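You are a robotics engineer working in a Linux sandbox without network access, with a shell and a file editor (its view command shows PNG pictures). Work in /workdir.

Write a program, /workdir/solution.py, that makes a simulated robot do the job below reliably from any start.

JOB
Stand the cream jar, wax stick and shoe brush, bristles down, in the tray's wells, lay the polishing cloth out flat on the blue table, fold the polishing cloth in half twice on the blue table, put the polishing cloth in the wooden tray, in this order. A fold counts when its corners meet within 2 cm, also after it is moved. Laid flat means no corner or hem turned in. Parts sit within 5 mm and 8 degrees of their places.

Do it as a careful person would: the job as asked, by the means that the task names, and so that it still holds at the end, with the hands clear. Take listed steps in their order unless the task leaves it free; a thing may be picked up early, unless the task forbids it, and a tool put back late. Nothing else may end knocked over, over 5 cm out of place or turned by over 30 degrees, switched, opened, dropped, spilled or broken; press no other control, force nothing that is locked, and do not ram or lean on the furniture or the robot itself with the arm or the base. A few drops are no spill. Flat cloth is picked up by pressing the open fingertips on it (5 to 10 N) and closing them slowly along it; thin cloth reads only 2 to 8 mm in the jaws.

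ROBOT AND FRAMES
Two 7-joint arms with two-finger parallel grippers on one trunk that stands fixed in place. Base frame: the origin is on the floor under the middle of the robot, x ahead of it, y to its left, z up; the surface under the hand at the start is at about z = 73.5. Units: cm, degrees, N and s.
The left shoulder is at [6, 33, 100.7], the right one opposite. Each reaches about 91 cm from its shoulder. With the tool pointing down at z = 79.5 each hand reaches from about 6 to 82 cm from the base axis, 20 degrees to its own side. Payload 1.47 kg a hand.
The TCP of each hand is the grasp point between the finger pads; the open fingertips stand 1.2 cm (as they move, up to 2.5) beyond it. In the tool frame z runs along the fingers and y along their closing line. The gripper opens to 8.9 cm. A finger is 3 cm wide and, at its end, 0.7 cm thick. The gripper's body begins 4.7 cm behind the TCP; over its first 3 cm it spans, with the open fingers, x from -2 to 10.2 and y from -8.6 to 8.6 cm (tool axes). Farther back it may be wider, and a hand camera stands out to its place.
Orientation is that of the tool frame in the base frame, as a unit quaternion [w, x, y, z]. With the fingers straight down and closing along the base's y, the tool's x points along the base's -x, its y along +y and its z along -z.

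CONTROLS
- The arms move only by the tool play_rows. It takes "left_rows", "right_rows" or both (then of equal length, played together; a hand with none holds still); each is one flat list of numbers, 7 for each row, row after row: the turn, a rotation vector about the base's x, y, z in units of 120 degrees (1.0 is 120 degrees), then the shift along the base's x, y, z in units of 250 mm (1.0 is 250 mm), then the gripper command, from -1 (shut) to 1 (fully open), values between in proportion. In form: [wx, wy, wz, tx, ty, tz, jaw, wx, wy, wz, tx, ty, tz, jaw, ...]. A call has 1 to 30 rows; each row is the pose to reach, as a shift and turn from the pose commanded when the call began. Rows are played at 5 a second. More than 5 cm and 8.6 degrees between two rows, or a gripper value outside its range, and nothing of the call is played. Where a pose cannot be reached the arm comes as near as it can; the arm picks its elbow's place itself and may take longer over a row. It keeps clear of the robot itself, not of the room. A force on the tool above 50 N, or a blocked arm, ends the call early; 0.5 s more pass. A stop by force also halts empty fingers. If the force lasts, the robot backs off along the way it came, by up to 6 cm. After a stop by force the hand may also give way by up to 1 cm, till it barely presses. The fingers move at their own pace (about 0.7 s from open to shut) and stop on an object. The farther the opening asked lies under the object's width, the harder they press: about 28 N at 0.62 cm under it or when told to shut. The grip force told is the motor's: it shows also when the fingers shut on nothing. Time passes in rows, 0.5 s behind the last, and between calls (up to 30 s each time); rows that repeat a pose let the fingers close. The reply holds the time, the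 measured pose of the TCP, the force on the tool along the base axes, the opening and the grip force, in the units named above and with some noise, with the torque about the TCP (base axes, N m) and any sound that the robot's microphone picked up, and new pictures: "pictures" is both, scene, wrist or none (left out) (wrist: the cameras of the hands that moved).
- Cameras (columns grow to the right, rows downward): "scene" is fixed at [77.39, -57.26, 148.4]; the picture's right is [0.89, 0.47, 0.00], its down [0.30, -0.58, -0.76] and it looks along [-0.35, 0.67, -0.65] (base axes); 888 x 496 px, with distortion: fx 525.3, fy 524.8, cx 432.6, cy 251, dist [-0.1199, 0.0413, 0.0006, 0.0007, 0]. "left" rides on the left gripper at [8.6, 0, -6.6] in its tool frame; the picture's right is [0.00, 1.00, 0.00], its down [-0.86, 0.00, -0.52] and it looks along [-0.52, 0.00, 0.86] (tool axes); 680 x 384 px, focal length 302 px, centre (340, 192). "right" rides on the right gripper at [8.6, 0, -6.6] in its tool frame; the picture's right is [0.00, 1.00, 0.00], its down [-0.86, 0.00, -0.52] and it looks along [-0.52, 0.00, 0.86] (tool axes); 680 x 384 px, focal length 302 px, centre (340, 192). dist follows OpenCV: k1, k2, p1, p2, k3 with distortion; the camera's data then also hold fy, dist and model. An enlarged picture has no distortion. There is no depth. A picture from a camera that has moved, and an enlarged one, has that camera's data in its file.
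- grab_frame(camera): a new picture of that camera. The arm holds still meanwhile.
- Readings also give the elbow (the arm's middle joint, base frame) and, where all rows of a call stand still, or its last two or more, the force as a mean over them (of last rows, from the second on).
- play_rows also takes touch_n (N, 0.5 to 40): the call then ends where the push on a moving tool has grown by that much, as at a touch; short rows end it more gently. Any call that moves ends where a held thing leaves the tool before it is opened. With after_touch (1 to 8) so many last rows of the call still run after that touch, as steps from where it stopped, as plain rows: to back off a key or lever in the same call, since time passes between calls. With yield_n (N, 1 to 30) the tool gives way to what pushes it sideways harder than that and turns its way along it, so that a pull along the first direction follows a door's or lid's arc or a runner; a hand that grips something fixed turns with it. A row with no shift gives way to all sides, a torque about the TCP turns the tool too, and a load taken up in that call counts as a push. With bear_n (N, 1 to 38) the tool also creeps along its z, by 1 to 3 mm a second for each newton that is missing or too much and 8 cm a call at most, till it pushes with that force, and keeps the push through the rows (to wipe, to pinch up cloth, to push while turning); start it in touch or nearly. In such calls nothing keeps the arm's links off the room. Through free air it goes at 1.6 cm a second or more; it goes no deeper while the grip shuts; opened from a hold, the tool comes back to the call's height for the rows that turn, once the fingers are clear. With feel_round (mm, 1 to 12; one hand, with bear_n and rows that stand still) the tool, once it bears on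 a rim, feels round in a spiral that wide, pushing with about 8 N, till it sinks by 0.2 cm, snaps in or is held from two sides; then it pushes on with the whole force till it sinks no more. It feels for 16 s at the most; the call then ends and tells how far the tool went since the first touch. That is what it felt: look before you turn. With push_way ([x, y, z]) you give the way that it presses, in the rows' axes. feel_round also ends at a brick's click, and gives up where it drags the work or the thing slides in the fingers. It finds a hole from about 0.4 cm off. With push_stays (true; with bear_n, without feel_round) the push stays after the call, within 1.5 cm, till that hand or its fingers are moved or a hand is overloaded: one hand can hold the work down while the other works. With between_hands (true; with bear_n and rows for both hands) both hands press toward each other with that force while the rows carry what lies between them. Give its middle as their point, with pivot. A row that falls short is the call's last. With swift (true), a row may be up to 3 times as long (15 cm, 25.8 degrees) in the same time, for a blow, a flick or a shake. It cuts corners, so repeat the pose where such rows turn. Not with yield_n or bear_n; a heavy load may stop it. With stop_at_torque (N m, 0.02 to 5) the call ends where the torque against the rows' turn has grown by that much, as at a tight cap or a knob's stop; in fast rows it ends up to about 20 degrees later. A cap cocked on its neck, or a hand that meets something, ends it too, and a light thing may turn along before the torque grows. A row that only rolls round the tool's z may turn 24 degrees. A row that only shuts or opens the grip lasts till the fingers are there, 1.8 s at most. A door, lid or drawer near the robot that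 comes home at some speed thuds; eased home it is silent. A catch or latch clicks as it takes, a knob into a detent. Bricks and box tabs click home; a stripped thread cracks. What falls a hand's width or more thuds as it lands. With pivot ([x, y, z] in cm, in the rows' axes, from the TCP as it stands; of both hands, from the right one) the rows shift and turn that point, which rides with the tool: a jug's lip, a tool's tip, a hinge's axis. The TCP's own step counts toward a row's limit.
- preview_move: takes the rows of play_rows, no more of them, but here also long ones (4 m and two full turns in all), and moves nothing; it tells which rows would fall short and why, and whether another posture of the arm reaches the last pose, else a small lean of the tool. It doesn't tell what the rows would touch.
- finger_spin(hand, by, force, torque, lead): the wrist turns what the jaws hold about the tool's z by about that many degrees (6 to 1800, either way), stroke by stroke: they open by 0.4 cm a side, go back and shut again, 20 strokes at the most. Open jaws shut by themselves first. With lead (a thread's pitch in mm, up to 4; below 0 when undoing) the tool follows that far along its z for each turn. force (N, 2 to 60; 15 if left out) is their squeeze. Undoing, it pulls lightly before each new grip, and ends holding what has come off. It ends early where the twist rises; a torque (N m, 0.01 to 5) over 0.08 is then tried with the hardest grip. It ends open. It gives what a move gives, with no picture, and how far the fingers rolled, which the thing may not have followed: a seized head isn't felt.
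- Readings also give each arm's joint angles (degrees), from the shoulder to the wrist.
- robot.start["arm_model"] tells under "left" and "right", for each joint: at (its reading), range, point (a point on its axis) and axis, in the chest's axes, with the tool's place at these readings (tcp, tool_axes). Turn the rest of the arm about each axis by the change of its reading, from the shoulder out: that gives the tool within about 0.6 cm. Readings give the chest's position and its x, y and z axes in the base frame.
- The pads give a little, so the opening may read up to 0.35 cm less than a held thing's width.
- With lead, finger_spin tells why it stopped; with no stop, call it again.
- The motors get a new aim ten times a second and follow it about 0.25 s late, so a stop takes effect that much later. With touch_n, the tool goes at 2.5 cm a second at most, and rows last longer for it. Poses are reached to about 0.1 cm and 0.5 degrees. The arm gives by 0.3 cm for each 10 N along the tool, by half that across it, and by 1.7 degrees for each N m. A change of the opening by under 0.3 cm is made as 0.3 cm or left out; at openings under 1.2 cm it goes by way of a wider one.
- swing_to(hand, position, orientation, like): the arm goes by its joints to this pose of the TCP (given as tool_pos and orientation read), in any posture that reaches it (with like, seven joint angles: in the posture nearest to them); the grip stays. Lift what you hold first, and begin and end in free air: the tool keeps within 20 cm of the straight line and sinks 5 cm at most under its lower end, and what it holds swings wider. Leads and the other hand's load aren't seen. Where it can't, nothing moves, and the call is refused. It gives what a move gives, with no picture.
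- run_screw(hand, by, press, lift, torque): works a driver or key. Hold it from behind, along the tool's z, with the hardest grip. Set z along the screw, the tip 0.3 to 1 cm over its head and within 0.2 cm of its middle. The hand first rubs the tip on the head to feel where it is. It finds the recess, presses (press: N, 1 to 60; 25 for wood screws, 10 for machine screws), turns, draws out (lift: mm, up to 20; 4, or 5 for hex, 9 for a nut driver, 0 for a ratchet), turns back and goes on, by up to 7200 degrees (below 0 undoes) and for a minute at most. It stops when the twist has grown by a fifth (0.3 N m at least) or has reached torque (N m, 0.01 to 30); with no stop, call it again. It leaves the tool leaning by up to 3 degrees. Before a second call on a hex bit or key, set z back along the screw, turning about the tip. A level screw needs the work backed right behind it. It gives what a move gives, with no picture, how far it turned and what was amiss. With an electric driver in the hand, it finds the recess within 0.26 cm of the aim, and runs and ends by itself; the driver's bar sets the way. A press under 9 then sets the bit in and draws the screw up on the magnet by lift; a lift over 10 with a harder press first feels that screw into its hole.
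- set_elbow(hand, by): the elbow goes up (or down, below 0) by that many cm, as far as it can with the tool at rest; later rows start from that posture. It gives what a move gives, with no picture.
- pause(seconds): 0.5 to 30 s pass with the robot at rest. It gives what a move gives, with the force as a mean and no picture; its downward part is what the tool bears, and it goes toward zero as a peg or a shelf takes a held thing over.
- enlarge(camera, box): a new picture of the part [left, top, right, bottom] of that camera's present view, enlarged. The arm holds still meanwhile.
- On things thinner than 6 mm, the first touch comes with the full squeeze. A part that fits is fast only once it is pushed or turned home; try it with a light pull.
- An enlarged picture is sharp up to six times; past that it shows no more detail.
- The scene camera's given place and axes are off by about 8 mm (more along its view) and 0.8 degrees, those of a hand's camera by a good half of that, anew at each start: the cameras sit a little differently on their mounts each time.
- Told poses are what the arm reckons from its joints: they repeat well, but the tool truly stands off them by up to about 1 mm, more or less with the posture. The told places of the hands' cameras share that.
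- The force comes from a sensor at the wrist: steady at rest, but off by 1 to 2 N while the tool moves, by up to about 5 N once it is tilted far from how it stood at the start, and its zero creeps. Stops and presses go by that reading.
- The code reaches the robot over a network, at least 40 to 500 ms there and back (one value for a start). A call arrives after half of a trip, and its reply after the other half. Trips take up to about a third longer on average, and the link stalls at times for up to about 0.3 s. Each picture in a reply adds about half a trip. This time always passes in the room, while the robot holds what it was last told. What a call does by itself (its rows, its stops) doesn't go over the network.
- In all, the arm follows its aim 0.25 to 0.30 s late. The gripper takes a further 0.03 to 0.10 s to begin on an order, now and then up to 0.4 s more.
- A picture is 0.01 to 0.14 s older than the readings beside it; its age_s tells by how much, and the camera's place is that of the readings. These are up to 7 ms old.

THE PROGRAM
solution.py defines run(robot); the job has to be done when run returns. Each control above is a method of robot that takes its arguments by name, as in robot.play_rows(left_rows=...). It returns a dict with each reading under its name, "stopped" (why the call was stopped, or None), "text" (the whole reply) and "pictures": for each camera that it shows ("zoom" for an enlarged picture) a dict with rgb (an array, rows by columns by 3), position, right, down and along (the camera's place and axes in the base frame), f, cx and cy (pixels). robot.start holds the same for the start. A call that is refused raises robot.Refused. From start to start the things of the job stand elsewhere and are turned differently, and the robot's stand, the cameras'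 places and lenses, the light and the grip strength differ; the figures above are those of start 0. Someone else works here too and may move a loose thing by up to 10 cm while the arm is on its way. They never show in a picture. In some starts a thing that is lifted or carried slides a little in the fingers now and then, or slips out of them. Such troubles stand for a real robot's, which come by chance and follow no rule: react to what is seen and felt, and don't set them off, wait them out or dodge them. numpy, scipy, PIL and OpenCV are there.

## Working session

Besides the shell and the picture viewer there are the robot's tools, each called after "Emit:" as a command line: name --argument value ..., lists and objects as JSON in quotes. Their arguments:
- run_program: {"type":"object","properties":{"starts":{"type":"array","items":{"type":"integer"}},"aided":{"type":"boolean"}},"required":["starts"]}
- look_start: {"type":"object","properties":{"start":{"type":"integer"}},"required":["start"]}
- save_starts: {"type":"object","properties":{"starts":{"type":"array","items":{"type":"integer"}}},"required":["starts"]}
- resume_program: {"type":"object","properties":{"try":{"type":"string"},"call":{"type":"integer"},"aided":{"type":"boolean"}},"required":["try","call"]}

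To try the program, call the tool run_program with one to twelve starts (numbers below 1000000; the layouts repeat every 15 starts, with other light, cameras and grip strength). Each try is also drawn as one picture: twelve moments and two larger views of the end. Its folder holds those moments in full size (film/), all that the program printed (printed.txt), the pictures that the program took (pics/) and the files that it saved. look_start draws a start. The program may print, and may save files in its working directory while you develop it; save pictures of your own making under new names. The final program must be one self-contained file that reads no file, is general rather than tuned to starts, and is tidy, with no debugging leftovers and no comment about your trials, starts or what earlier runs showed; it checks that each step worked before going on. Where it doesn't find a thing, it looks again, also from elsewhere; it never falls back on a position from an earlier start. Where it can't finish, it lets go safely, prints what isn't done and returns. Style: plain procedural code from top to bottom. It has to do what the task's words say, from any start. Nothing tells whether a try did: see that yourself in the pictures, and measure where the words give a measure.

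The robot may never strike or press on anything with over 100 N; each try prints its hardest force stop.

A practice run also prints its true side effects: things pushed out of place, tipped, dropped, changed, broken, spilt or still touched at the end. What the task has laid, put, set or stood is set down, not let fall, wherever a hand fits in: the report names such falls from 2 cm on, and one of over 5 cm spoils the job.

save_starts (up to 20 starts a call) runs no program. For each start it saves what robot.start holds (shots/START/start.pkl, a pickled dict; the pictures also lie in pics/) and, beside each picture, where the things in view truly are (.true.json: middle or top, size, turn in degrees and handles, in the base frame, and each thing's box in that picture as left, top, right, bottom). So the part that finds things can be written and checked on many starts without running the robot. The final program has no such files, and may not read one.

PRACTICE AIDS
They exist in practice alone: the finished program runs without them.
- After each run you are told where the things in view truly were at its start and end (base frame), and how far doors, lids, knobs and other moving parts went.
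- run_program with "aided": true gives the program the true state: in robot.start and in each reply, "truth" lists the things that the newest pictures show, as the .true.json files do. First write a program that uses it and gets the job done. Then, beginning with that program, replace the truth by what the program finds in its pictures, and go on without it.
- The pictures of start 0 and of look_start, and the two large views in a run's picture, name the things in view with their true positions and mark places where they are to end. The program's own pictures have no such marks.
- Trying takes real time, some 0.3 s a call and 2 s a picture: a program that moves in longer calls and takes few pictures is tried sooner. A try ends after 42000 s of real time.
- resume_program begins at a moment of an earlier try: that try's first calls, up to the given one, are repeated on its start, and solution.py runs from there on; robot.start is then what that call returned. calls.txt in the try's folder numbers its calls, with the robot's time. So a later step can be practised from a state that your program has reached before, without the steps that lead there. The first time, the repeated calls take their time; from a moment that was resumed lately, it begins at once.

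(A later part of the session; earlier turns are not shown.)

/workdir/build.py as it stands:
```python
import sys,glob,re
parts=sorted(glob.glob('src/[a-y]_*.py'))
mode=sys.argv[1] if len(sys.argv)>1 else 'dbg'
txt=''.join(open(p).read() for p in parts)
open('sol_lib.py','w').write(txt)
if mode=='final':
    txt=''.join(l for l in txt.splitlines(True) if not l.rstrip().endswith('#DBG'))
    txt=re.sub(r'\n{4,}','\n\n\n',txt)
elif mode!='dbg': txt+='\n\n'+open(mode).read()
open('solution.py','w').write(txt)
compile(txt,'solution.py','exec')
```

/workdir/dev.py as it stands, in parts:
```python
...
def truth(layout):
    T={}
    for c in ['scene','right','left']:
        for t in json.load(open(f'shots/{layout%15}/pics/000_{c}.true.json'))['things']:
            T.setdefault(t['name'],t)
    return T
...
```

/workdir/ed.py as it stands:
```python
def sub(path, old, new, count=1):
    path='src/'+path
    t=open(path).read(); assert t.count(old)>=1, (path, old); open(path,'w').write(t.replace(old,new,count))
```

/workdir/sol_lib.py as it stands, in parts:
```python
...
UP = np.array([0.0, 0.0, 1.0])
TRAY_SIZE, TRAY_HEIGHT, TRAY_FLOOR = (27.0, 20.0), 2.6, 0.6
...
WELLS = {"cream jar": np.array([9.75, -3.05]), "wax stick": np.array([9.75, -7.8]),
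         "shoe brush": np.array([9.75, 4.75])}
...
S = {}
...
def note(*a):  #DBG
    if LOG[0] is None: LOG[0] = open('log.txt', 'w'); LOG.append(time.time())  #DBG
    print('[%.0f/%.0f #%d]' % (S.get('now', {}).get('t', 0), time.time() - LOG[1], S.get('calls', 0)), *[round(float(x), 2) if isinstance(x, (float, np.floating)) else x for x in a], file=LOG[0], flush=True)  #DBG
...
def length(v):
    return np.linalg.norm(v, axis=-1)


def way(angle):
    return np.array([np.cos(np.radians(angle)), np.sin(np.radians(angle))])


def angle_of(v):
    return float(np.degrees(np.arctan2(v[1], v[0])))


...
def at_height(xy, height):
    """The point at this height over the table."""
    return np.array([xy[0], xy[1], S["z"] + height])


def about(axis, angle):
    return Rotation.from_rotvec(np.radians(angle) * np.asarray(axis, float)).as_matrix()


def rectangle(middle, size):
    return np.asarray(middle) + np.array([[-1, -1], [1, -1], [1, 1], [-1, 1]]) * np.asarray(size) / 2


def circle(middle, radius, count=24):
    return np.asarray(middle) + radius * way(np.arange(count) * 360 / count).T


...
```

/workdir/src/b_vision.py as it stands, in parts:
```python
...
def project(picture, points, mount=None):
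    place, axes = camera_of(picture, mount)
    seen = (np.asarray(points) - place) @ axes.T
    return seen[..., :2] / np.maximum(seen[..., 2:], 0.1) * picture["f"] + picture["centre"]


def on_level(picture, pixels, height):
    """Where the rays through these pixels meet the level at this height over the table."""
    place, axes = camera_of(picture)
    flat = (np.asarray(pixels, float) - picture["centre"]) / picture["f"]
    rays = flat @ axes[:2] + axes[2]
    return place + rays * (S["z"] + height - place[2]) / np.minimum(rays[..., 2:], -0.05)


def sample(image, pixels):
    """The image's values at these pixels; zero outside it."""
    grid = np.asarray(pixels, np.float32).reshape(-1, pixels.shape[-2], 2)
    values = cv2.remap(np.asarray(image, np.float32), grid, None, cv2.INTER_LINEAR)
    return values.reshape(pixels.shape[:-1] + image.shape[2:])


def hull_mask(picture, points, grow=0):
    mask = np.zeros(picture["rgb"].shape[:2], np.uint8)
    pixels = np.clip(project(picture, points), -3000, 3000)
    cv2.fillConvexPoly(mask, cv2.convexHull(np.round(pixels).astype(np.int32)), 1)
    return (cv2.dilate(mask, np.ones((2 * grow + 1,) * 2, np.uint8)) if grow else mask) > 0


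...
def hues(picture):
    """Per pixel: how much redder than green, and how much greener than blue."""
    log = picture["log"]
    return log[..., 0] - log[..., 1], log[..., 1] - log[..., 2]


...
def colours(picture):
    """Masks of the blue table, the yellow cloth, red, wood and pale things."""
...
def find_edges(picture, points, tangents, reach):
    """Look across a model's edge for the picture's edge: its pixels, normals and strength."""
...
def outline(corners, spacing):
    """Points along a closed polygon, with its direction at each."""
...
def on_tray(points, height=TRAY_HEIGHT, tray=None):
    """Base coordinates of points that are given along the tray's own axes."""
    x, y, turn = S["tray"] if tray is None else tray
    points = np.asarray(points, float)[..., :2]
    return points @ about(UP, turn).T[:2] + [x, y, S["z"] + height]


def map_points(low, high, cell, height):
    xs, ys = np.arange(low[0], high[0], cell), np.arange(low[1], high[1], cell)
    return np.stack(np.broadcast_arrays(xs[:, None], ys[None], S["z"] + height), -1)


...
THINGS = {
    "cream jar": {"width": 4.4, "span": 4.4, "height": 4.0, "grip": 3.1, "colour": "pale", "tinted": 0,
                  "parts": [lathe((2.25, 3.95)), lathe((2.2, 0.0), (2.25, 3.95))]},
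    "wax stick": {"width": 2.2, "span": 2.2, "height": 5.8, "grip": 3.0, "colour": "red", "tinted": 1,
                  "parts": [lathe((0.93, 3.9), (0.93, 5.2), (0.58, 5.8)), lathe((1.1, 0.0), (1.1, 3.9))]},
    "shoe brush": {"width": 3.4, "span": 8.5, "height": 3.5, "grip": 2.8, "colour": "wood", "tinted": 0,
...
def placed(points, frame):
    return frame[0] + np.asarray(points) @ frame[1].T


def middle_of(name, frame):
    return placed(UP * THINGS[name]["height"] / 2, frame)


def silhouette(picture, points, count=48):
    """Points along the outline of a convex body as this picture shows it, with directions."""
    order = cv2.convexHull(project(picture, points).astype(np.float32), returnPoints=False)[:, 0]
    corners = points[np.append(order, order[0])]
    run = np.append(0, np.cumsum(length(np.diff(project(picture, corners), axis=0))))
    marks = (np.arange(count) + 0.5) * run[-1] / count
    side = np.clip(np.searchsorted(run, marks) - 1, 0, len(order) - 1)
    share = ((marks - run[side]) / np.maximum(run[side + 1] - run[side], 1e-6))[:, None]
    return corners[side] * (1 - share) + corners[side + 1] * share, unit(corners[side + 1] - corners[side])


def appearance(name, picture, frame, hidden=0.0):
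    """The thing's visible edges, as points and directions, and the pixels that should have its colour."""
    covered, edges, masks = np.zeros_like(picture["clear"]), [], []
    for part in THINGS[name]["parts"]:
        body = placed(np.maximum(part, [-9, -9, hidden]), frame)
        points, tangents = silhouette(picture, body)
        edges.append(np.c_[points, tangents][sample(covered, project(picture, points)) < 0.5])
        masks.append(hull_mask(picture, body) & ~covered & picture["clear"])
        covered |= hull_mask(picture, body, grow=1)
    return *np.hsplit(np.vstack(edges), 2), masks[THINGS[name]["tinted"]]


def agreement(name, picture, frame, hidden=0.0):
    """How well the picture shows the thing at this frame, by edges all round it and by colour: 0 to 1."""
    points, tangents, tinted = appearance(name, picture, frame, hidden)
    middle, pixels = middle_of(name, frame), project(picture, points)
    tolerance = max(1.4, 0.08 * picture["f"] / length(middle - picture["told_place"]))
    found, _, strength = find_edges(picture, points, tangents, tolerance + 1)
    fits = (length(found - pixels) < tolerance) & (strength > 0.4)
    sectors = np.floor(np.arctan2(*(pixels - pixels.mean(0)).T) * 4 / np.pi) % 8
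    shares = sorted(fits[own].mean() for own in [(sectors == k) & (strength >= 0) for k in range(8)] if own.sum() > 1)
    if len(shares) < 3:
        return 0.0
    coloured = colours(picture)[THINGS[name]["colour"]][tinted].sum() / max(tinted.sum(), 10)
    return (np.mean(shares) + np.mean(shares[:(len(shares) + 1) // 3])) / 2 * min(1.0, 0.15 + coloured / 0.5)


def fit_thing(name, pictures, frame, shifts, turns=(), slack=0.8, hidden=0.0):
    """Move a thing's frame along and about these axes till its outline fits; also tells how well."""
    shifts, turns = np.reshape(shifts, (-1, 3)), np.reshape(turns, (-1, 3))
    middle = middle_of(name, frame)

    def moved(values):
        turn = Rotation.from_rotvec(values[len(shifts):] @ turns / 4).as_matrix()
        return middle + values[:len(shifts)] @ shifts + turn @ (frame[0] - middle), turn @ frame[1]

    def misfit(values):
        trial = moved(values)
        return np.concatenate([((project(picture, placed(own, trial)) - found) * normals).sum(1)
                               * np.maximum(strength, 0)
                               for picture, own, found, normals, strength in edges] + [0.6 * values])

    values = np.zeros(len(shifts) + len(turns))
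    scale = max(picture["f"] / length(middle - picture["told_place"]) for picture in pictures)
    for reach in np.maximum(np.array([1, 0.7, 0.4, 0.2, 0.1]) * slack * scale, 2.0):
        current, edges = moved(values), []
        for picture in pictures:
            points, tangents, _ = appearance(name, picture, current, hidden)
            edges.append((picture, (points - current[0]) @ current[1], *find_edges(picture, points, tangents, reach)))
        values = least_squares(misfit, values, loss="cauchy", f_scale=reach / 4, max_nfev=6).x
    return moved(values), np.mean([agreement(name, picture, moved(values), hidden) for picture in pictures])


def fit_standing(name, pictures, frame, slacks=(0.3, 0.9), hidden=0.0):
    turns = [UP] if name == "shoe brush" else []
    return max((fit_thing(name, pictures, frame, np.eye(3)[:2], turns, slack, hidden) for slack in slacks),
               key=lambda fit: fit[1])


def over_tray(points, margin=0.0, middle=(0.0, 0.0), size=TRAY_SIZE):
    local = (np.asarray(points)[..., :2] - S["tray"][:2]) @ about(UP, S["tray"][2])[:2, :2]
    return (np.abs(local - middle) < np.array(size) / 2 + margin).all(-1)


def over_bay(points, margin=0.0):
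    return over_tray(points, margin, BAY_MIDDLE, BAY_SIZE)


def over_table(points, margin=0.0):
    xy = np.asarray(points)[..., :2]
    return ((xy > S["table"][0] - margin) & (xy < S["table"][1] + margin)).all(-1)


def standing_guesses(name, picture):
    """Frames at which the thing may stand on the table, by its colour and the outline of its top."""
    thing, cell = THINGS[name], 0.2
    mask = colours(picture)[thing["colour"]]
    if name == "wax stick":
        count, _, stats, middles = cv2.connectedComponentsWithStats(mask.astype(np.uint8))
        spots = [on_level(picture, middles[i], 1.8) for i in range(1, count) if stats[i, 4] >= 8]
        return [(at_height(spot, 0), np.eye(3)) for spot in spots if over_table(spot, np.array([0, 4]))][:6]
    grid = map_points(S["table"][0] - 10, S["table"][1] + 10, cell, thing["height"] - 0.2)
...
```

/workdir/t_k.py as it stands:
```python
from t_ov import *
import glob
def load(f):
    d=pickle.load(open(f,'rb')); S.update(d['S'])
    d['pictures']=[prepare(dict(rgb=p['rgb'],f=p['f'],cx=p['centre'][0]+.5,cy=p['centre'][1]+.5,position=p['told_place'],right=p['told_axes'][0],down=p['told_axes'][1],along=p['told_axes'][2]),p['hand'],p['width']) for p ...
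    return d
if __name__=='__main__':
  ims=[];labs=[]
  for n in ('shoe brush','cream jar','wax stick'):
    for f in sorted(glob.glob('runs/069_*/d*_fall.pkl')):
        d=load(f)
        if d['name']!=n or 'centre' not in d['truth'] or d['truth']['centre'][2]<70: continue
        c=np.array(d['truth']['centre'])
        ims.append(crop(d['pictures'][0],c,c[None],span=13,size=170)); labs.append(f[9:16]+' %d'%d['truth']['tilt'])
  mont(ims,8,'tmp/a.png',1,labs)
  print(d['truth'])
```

View /workdir/tmp/a.png

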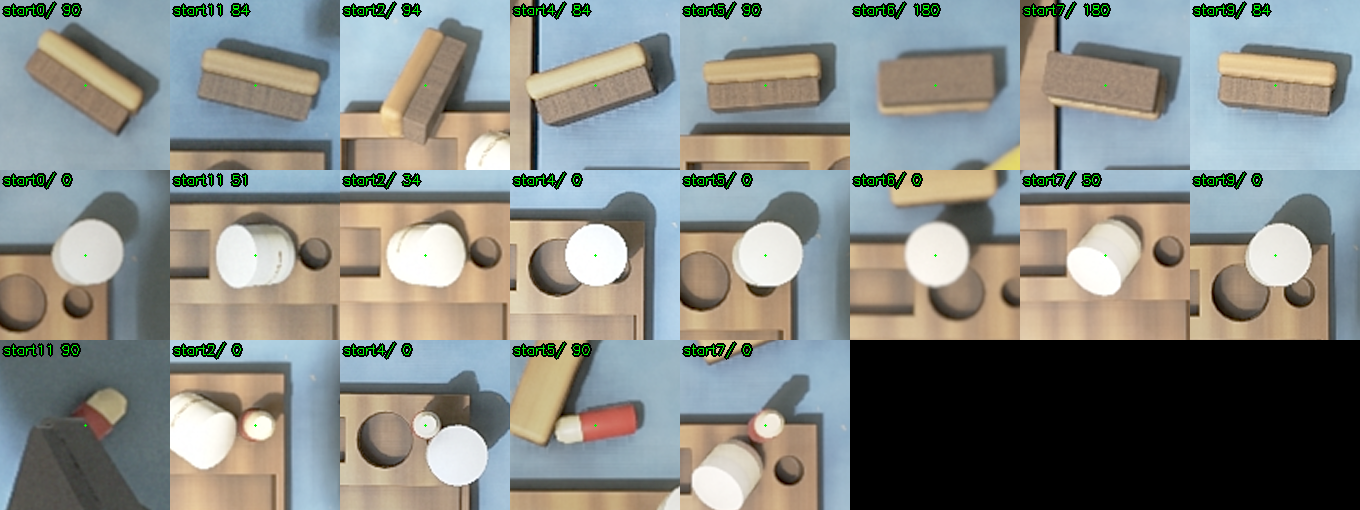

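```bash
cd /workdir && python3 - <<'E'
from ed import sub
B='b_vision.py'
t=open('src/'+B).read()
a=t.index('def appearance(');b=t.index('def fit_thing(')
t=t[:a]+'''def appearance(name, picture, frame, hidden=0.0):
    """The thing's visible edges, as points and directions, and the pixels of each of its two parts."""
    bodies = [placed(np.maximum(part, [-9, -9, hidden]), frame) for part in THINGS[name]["parts"]]
    covered, edges, masks = np.zeros_like(picture["clear"]), [], [None, None]
    for k in (0, 1) if (picture["told_place"] - middle_of(name, frame)) @ frame[1][:, 2] > 0 else (1, 0):
        points, tangents = silhouette(picture, bodies[k])
        edges.append(np.c_[points, tangents][sample(covered, project(picture, points)) < 0.5])
        masks[k] = hull_mask(picture, bodies[k]) & ~covered & picture["clear"]
        covered |= hull_mask(picture, bodies[k], grow=1)
    return *np.hsplit(np.vstack(edges), 2), masks


def agreement(name, picture, frame, hidden=0.0, colourless=0.15):
    """How well the picture shows the thing at this frame, by edges all round it and by colour: 0 to 1."""
    points, tangents, masks = appearance(name, picture, frame, hidden)
    middle, pixels, tinted = middle_of(name, frame), project(picture, points), masks[THINGS[name]["tinted"]]
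    tolerance = max(1.4, 0.08 * picture["f"] / length(middle - picture["told_place"]))
    found, _, strength = find_edges(picture, points, tangents, tolerance + 1)
    fits = (length(found - pixels) < tolerance) & (strength > 0.4)
    sectors = np.floor(np.arctan2(*(pixels - pixels.mean(0)).T) * 4 / np.pi) % 8
    shares = sorted(fits[own].mean() for own in [(sectors == k) & (strength >= 0) for k in range(8)] if own.sum() > 1)
    if len(shares) < 3:
        return 0.0
    coloured = colours(picture)[THINGS[name]["colour"]][tinted].sum() / max(tinted.sum(), 10)
    return (np.mean(shares) + np.mean(shares[:(len(shares) + 1) // 3])) / 2 * min(1.0, colourless + coloured / 0.5)


'''+t[b:]
a=t.index('def fit_standing(');b=t.index('def over_tray(')
t=t[:a]+'''def fit_resting(name, pictures, frame, slacks=(0.3, 0.9), hidden=0.0):
    """Slide and turn the thing on what it rests on till its outline fits; also tells how well."""
    turns = [UP] * (name == "shoe brush" or tilt_of(frame) > 5) + [frame[1][:, 0]] * (5 < tilt_of(frame) < 75)
    return max((fit_thing(name, pictures, frame, np.eye(3)[:2], turns, slack, hidden) for slack in slacks),
               key=lambda fit: fit[1])


'''+t[b:]
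a=t.index('def standing_guesses(')
t=t[:a]+'''def ground(points):
    """The height over the table of the top on which a thing rests at these points."""
    return np.where(over_bay(points), TRAY_FLOOR, TRAY_HEIGHT * over_tray(points, 0.5))


def red_spots(picture, height):
    """Where the largest red patches over the table are, if they lie at this height."""
    _, _, stats, middles = cv2.connectedComponentsWithStats(colours(picture)["red"].astype(np.uint8))
    spots = [on_level(picture, middles[i], height) for i in np.argsort(-stats[1:, 4]) + 1 if stats[i, 4] >= 8]
    return [spot for spot in spots if over_table(spot, np.array([0, 4]))][:6]


def standing_guesses(name, picture, level):
    """Frames at which the thing may stand on a top of this level, by its colour and the outline of its own top."""
    thing, cell = THINGS[name], 0.2
    if name == "wax stick":
        return [(at_height(spot, level), np.eye(3)) for spot in red_spots(picture, level + 1.8) if ground(spot) == level]
    grid = map_points(S["table"][0] - 10, S["table"][1] + 10, cell, level + thing["height"] - 0.2)
    pixels = project(picture, grid)
    down, across = np.gradient(cv2.GaussianBlur(sample(picture["log"], pixels), (0, 0), 0.8), axis=(0, 1))
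    tensor = np.stack([(down * down).sum(-1), (down * across).sum(-1), (across * across).sum(-1)], -1)
    tensor = (tensor / (tensor[..., :1] + tensor[..., 2:] + 0.006)).astype(np.float32)
    inside = sample(colours(picture)[thing["colour"]], pixels)
    top = circle((0, 0), 2.2, 40) if name == "cream jar" else rectangle((0, 0), (8.4, 3.3))
    scores, turns = [], np.arange(0, 180, 6.0 if name == "shoe brush" else 180.0)
    for turn in turns:
        corners = top @ about(UP, turn)[:2, :2].T
        points, tangents = outline(corners, 0.3)
        rim, body = np.zeros((51, 51, 3), np.float32), np.zeros((51, 51), np.float32)
        np.add.at(rim, tuple(np.round(points / cell).astype(int).T + 25),
                  np.c_[tangents[:, 1] ** 2, -2 * tangents[:, 0] * tangents[:, 1], tangents[:, 0] ** 2])
        cv2.fillConvexPoly(body, np.round(0.8 * corners[:, ::-1] / cell).astype(np.int32) + 25, 1.0)
        edge = sum(cv2.filter2D(tensor[..., k], -1, rim[..., k]) for k in range(3)) / len(points)
        scores.append(edge * cv2.filter2D(inside, -1, body / body.sum()))
    score = np.max(scores, 0) * (over_table(grid, np.array([-1, 5])) & (ground(grid) == level))
    peaks = np.argwhere((score == ndimage.maximum_filter(score, 15)) & (score > 0.2))
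    peaks = sorted(map(tuple, peaks), key=lambda peak: -score[peak])[:3]
    return [(at_height(grid[peak], level), about(UP, turns[np.argmax([s[peak] for s in scores])])) for peak in peaks]


def fallen_guesses(name, picture):
    """Frames at which the thing may have come to rest after it slipped out of the fingers."""
    guesses = standing_guesses(name, picture, TRAY_HEIGHT) + standing_guesses(name, picture, TRAY_FLOOR)
    headings = range(0, 360, 30)
    if name == "cream jar":
        guesses += [tipped(name, on_tray(WELLS[name], 3.4), heading, 42.0) for heading in headings]
    if name == "wax stick":
        guesses += [tipped(name, at_height(spot[:2] + way(heading - 90.0), ground(spot) + 1.1), heading, 90.0)
                    for spot in red_spots(picture, 1.1)[:2] for heading in headings]
    return guesses


def rolled_as_seen(picture, frame):
    """The brush's frame, rolled about its length so that its pale back and dark bristles are where they are seen."""
    name, paleness = "shoe brush", hues(picture)[1] + 0.5 * picture["log"][..., 0]

    def contrast(trial):
        back, bristles = (paleness[mask] for mask in appearance(name, picture, trial)[2])
        mean = (back.sum() + bristles.sum()) / max(back.size + bristles.size, 1)
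        return (back - mean).sum() / max(back.size * bristles.size, 1) ** 0.5

    rolls = [tipped(name, middle_of(name, frame), angle_of(frame[1][:, 0]), tilt) for tilt in (0, 87, -87, 180)]
    return max((fit_resting(name, [picture], roll, [0.3])[0] for roll in rolls), key=contrast)


def in_view(picture, point, margin=15):
    pixel = project(picture, point)
    size = np.array(picture["clear"].shape[::-1])
    return bool((pixel > margin).all() and (pixel < size - margin).all()
                and picture["clear"][int(pixel[1]), int(pixel[0])])


def search_thing(name, pictures, least=0.25):
    """The frame of the thing where these pictures show it best, and where it was not missed before; or None."""
    found, fallen = [], name in S["fallen"]
    for picture in pictures:
        for guess in standing_guesses(name, picture, 0.0) + (fallen_guesses(name, picture) if fallen else []):
            frame, quality = fit_resting(name, [picture], guess)
            if fallen and name == "shoe brush":
                frame, quality = fit_resting(name, [picture], rolled_as_seen(picture, frame), [0.3])
            others = [other for other in pictures if other is not picture and in_view(other, middle_of(name, frame))]
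            if others and quality > 0.3:
                quality = 0.6 * quality + 0.4 * fit_resting(name, others, frame, [0.5])[1]
            misses = sum(length(spot - frame[0]) < 2.5 for spot in S["misses"])
            found += [(frame, quality * 0.8 ** ~over_table(frame[0], 0.5) * 0.4 ** misses)] if quality > least else []
    note('search', name, *[(middle_of(name, f), round(tilt_of(f)), round(angle_of(f[1][:, 2])), round(float(q), 2)) for f, q in sorted(found, key=lambda f: -f[1])[:4]])  #DBG
    return max(found, key=lambda fit: fit[1], default=[None])[0]
'''
t=t.replace('''def silhouette(''','''def tilt_of(frame):
    return float(np.degrees(np.arccos(np.clip(frame[1][2, 2], -1, 1))))


def tipped(name, middle, heading, tilt):
    """The frame of the thing with its middle here, tipped by so much about its x axis, which has this heading."""
    axes = about(UP, heading) @ about((1, 0, 0), tilt)
    return middle - axes[:, 2] * THINGS[name]["height"] / 2, axes


def silhouette(''',1)
open('src/'+B,'w').write(t)
c=open('src/c_items.py').read().replace('fit_standing','fit_resting');open('src/c_items.py','w').write(c)
E
python3 build.py; cat > t_l.py <<'E'
from t_k import *
for n in ('shoe brush','cream jar','wax stick'):
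    for f in sorted(glob.glob('runs/069_*/d*_fall.pkl')):
        d=load(f)
        if d['name']!=n or 'centre' not in d['truth'] or d['truth']['centre'][2]<70: continue
        S['fallen']=[n];S['misses']=[];t=time.time()
        print(f[9:16],d['truth']['centre'],d['truth']['tilt'],end='');search_thing(n,d['pictures'][:2])
    print(time.time()-t)
E
python3 t_l.py | sed 's/array//g; s/[()]//g; s/  */ /g; s/search [a-z]* [a-z]*/|/' | cut -c1-170
```

```text
start0/ [73.6, 24.4, 75.2] 90 | [73.68, 24.39, 75.21], 87, -34, 0.76 [61.88, 24.4 , 77.81], 87, 0, 0.74 [62.11, 19.18, 77.81], 87, 4, 0.41 [59.31, 18.65, 77.81], 0, 0, 0.
start11 [70.4, 14.8, 75.2] 84 | [70.18, 14.39, 75.2 ], 0, 0, 0.84 [70.46, 14.77, 75.2 ], 87, -13, 0.75 [61.77, 24.27, 77.8 ], 87, 0, 0.69 [64.43, 12.15, 77.8 ], 0, 0, 0.4
start2/ [67.4, 22.7, 77.0] 94 | [67.46, 23.23, 75.27], 87, 62, 0.75 [61.76, 24.49, 77.87], 87, 0, 0.56 [64.29, 11.05, 77.87], 0, 0, 0.53 [64.12, 14.36, 77.87], 87, -180, 
start4/ [72.3, 32.8, 75.2] 84 | [72.24, 33.05, 75.25], 87, 19, 0.87 [61.79, 29.17, 77.85], 87, 0, 0.69 [63.57, 22.51, 77.85], 87, 0, 0.46 [63.6 , 18.82, 77.85], 87, -154,
start5/ [69.3, 23.6, 75.2] 90 | [69.37, 23.68, 75.24], 87, 5, 0.74 [61.8 , 24.39, 77.84], 87, 0, 0.74 [69.65, 22.26, 75.24], 87, 0, 0.59 [59.9 , 12.14, 77.84], 0, 0, 0.4
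start6/ [74.4, 18.4, 75.2] 180 | [61.63, 24.36, 77.9 ], 87, 0, 0.71 [74.39, 18.54, 75.3 ], 0, 0, 0.71 [74.54, 18.4 , 75.3 ], 87, -176, 0.55 [59.7 , 16.57, 77.9 ], 87, -18
start7/ [72.3, 28.8, 75.2] 180 | [72.02, 28.7 , 75.22], 0, 0, 0.97 [61.7 , 24.34, 77.82], 87, 0, 0.69 [67.36, 34.44, 75.22], 0, 0, 0.28 [58.59, 9.96, 75.82], 0, 0, 0.27
start9/ [74.5, 22.7, 75.2] 84 | [74.59, 22.57, 75.23], 87, -7, 0.8 [61.74, 24.36, 77.83], 87, 0, 0.73 [74.3 , 21.08, 75.23], 87, -6, 0.65 [59.81, 14.84, 77.83], 87, 179, 
6.354914665222168
start0/ [65.4, 12.1, 78.1] 0 | [65.46, 12.14, 78.06], 0, 0, 0.95 [65.49, 12.08, 78.06], 0, 0, 0.94 [65.98, 14.68, 75.46], 0, 0, 0.29 [65.95, 11.35, 75.46], 0, 0, 0.28
start11 [61.6, 16.9, 76.9] 51 | [61.58, 17.51, 76.85], 44, 93, 0.69 [61.63, 16.93, 76.85], 46, -91, 0.69 [61.61, 16.93, 76.85], 50, 92, 0.66 [61.57, 17.53, 76.85], 44, 93
start2/ [61.5, 17.0, 76.9] 34 | [61.43, 17.34, 76.92], 40, -89, 0.89 [61.33, 17.55, 76.92], 45, -82, 0.89 [61.42, 17.31, 76.92], 39, -89, 0.87 [61.66, 17.11, 76.92], 35, 
start4/ [62.7, 19.0, 78.1] 0 | [62.72, 19. , 78.1 ], 0, 0, 0.9 [62.66, 19.04, 78.1 ], 0, 0, 0.88 [62.19, 21.94, 76.9 ], 28, -51, 0.45 [62.03, 21.47, 76.9 ], 45, -72, 0.42
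start5/ [63.6, 12.4, 78.1] 0 | [63.56, 12.45, 78.09], 0, 0, 0.94 [63.61, 12.41, 78.09], 0, 0, 0.92 [63.81, 10.07, 78.09], 0, 0, 0.28 [39.27, 33.9 , 75.49], 0, 0, 0.27
start6/ [64.5, 18.8, 78.1] 0 | [64.44, 18.83, 78.15], 0, 0, 0.85 [64.37, 18.81, 78.15], 0, 0, 0.77 [61.8 , 16.92, 76.95], 42, 74, 0.38 [61.84, 17.5 , 76.95], 27, 71, 0.36
start7/ [61.4, 17.4, 77.1] 50 | [61.28, 17.42, 76.87], 48, 139, 0.94 [61.27, 17.42, 76.87], 48, 139, 0.92 [61.28, 17.42, 76.87], 48, 139, 0.91 [61.56, 17.32, 76.87], 40, 
start9/ [64.4, 14.4, 78.1] 0 | [64.33, 14.16, 78.08], 0, 0, 0.84 [64.32, 14.34, 78.08], 0, 0, 0.82 [39.3 , 34. , 75.48], 0, 0, 0.34 [64.03, 11.68, 78.08], 0, 0, 0.31
1.5857081413269043
start11 [53.0, -1.3, 74.6] 90 | [51.93, 0.22, 74.55], 90, 80, 0.27
start2/ [61.6, 12.4, 77.0] 0 | [61.62, 10.8 , 79.02], 0, 0, 0.44 [61.63, 12.87, 79.02], 0, 0, 0.36
start4/ [62.9, 18.8, 79.0] 0 | [62.81, 18.84, 79. ], 0, 0, 0.29
start5/ [70.5, 18.9, 74.6] 90 | [70.46, 19.07, 74.59], 90, 99, 0.99 [70.46, 19.06, 74.59], 90, 99, 0.99 [70.5 , 18.96, 74.59], 90, 100, 0.99 [70.51, 18.96, 74.59], 90, 10
start7/ [65.1, 14.7, 79.0] 0 | [65.05, 14.81, 78.97], 0, 0, 0.81 [65.03, 14.7 , 78.97], 0, 0, 0.78 [65.38, 17.82, 77.17], 90, 84, 0.45 [65.26, 16.18, 77.17], 90, -95, 0.2
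0.9532284736633301
```

```bash
cd /workdir && cat > t_m.py <<'E'
from t_k import *
n='shoe brush'
for f in sorted(glob.glob('runs/069_*/d*_fall.pkl')):
    d=load(f);p=d['pictures'][0]
    if d['name']=='wax stick': continue
    T=d['truth'] if d['name']==n else dev.truth(int(f.split('start')[1].split('/')[0]))[n]
    print(f[9:16],T.get('tilt'),end=' ')
    w,y=hues(p);y=y-S['cast']['left'][1]
    for tilt in (0,87,-87,180):
        fr,q=fit_resting(n,[p],tipped(n,np.array(T['centre']),T['yaw'],tilt),[.3]);a,b=appearance(n,p,fr)[2]
        print('| %d q%.2f %.2f/%.2f %.1f/%.1f'%(tilt,q,y[a].mean(),y[b].mean(),p['log'][...,0][a].mean(),p['log'][...,0][b].mean()),end='')
    print()
E
python3 t_m.py 2>/dev/null
```

```text
start0/ 0 | 0 q1.00 0.39/nan 5.1/nan| 87 q0.29 0.30/0.41 5.0/5.2| -87 q0.64 0.40/0.35 5.1/5.1| 180 q0.64 0.20/0.40 4.7/5.2
start0/ 90 | 0 q0.32 0.29/-0.10 4.9/4.7| 87 q0.86 0.20/0.37 4.8/5.0| -87 q0.80 0.37/0.21 5.1/4.8| 180 q0.35 0.05/0.31 4.5/5.0
start11 0 | 0 q0.95 0.38/0.03 4.6/4.2| 87 q0.75 0.36/0.31 4.4/4.6| -87 q0.23 0.28/0.38 4.6/4.5| 180 q0.41 0.05/0.39 4.2/4.6
start11 84 | 0 q0.89 0.25/-0.10 4.9/4.5| 87 q0.75 0.33/0.18 5.0/4.7| -87 q0.28 0.14/0.34 4.7/5.0| 180 q0.09 -0.02/0.28 4.5/4.9
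start2/ 0 | 0 q1.00 0.40/0.10 4.6/3.8| 87 q0.31 0.37/0.33 4.5/4.6| -87 q0.65 0.38/0.35 4.6/4.4| 180 q0.66 0.17/0.41 3.9/4.6
start2/ 94 | 0 q0.56 0.26/nan 5.0/nan| 87 q0.45 0.32/0.21 5.2/4.8| -87 q0.73 0.20/0.37 4.7/5.2| 180 q0.49 0.17/0.28 4.3/5.0
start4/ 0 | 0 q1.00 0.34/-0.13 5.3/4.9| 87 q0.25 0.36/0.26 5.2/5.3| -87 q0.22 0.22/0.38 5.2/5.3| 180 q0.26 -0.01/0.36 4.8/5.3
start4/ 84 | 0 q0.90 0.24/-0.08 5.0/4.4| 87 q0.31 0.14/0.27 4.8/5.3| -87 q0.90 0.25/0.17 5.2/4.8| 180 q0.27 -0.01/0.25 4.3/5.1
start5/ 0 | 0 q1.00 0.38/-0.08 5.2/4.7| 87 q0.27 0.35/0.36 5.2/5.0| -87 q0.24 0.33/0.37 5.0/5.3| 180 q0.45 0.18/0.39 4.4/5.3
start5/ 90 | 0 q0.84 0.29/nan 5.0/nan| 87 q0.72 0.37/0.19 5.1/4.8| -87 q0.73 0.20/0.36 4.8/5.1| 180 q0.16 0.02/0.30 4.4/5.0
start6/ 0 | 0 q1.00 0.36/nan 5.2/nan| 87 q0.26 0.37/0.32 5.2/5.1| -87 q0.29 0.29/0.38 5.0/5.2| 180 q0.44 0.13/0.38 4.6/5.3
start6/ 180 | 0 q0.66 0.20/0.13 4.8/4.9| 87 q0.65 0.17/0.21 4.8/4.9| -87 q0.67 0.22/0.13 4.9/4.7| 180 q0.91 0.19/0.21 5.0/4.8
start7/ 0 | 0 q1.00 0.36/-0.12 5.3/4.8| 87 q0.36 0.33/0.32 5.2/5.2| -87 q0.20 0.27/0.36 5.2/5.3| 180 q0.50 0.06/0.38 4.8/5.3
start7/ 180 | 0 q0.31 0.21/0.04 4.8/4.8| 87 q0.71 0.20/0.21 4.8/4.9| -87 q0.29 0.22/0.17 4.9/4.7| 180 q0.84 0.15/0.22 4.9/4.9
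start9/ 0 | 0 q0.96 0.37/0.01 5.2/4.5| 87 q0.66 0.36/0.31 5.1/5.1| -87 q0.60 0.32/0.32 5.1/5.0| 180 q0.48 0.03/0.39 4.5/5.2
start9/ 84 | 0 q0.89 0.27/-0.03 5.1/4.6| 87 q0.95 0.34/0.18 5.3/5.0| -87 q0.27 0.14/0.35 5.0/5.3| 180 q0.22 0.01/0.29 4.6/5.2
```

```bash
cd /workdir && python3 - <<'E'
from ed import sub
B='b_vision.py'
t=open('src/'+B).read()
a=t.index('def rolled_as_seen(');b=t.index('def in_view(')
t=t[:a]+'''def rolled_as_seen(name, picture, frame):
    """The brush's frame, rolled about its length till its back is where the picture is yellower than its bristles."""
    woody = np.clip(hues(picture)[1] - S["cast"][picture["hand"]][1] - 0.27, -0.08, 0.08) * colours(picture)["wood"]
    rolls = [fit_resting(name, [picture], tipped(name, middle_of(name, frame), angle_of(frame[1][:, 0]), tilt))[0]
             for tilt in (0, 87, -87, 180)]
    parts = [appearance(name, picture, roll)[2] for roll in rolls]
    return rolls[np.argmax([woody[back].sum() - woody[bristles].sum() for back, bristles in parts])]


'''+t[b:]
t=t.replace('rolled_as_seen(picture, frame), [0.3]','rolled_as_seen(name, picture, frame), [0.3]')
t=t.replace('''    guesses = standing_guesses(name, picture, TRAY_HEIGHT) + standing_guesses(name, picture, TRAY_FLOOR)
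''','''    guesses = [guess for level in (TRAY_HEIGHT, TRAY_FLOOR) for guess in standing_guesses(name, picture, level)
               if length(guess[0] - on_tray(WELLS[name])) > 0.8]
''')
open('src/'+B,'w').write(t)
E
python3 build.py; python3 t_l.py | head -8 | sed 's/array//g; s/[()]//g; s/  */ /g; s/search [a-z]* [a-z]*/|/' | cut -c1-120
```

```text
start0/ [73.6, 24.4, 75.2] 90 | [73.68, 24.39, 75.21], 87, -34, 0.76 [61.98, 19.38, 77.81], 0, 0, 0.4 [75.65, 35.65, 75.
start11 [70.4, 14.8, 75.2] 84 | [70.4 , 14.72, 75.2 ], 87, -12, 0.85 [70.46, 14.77, 75.2 ], 87, -13, 0.75 [64.63, 17. , 
start2/ [67.4, 22.7, 77.0] 94 | [67.46, 23.23, 75.27], 87, 62, 0.75 [64.29, 14.49, 77.87], 0, 0, 0.64 [64.09, 24.48, 77.
start4/ [72.3, 32.8, 75.2] 84 | [72.32, 32.86, 75.25], 87, 19, 0.89 [63.57, 22.51, 77.85], 87, 0, 0.46 [64.22, 16.93, 77
start5/ [69.3, 23.6, 75.2] 90 | [69.37, 23.68, 75.24], 87, 5, 0.74 [59.71, 12.14, 77.84], 180, 1, 0.45 [69.56, 21.14, 75
start6/ [74.4, 18.4, 75.2] 180 | [74.41, 18.51, 75.3 ], 180, 4, 0.96 [74.39, 18.41, 75.3 ], 180, 3, 0.95 [61.94, 15.34, 
start7/ [72.3, 28.8, 75.2] 180 | [72.21, 28.81, 75.22], 180, -10, 0.85 [61.67, 12.15, 77.82], 0, 0, 0.3 [61.18, 10.23, 7
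start9/ [74.5, 22.7, 75.2] 84 | [74.59, 22.57, 75.23], 87, -7, 0.89 [74.3 , 21.08, 75.23], 87, -6, 0.65 [62.04, 19.82, 7
```

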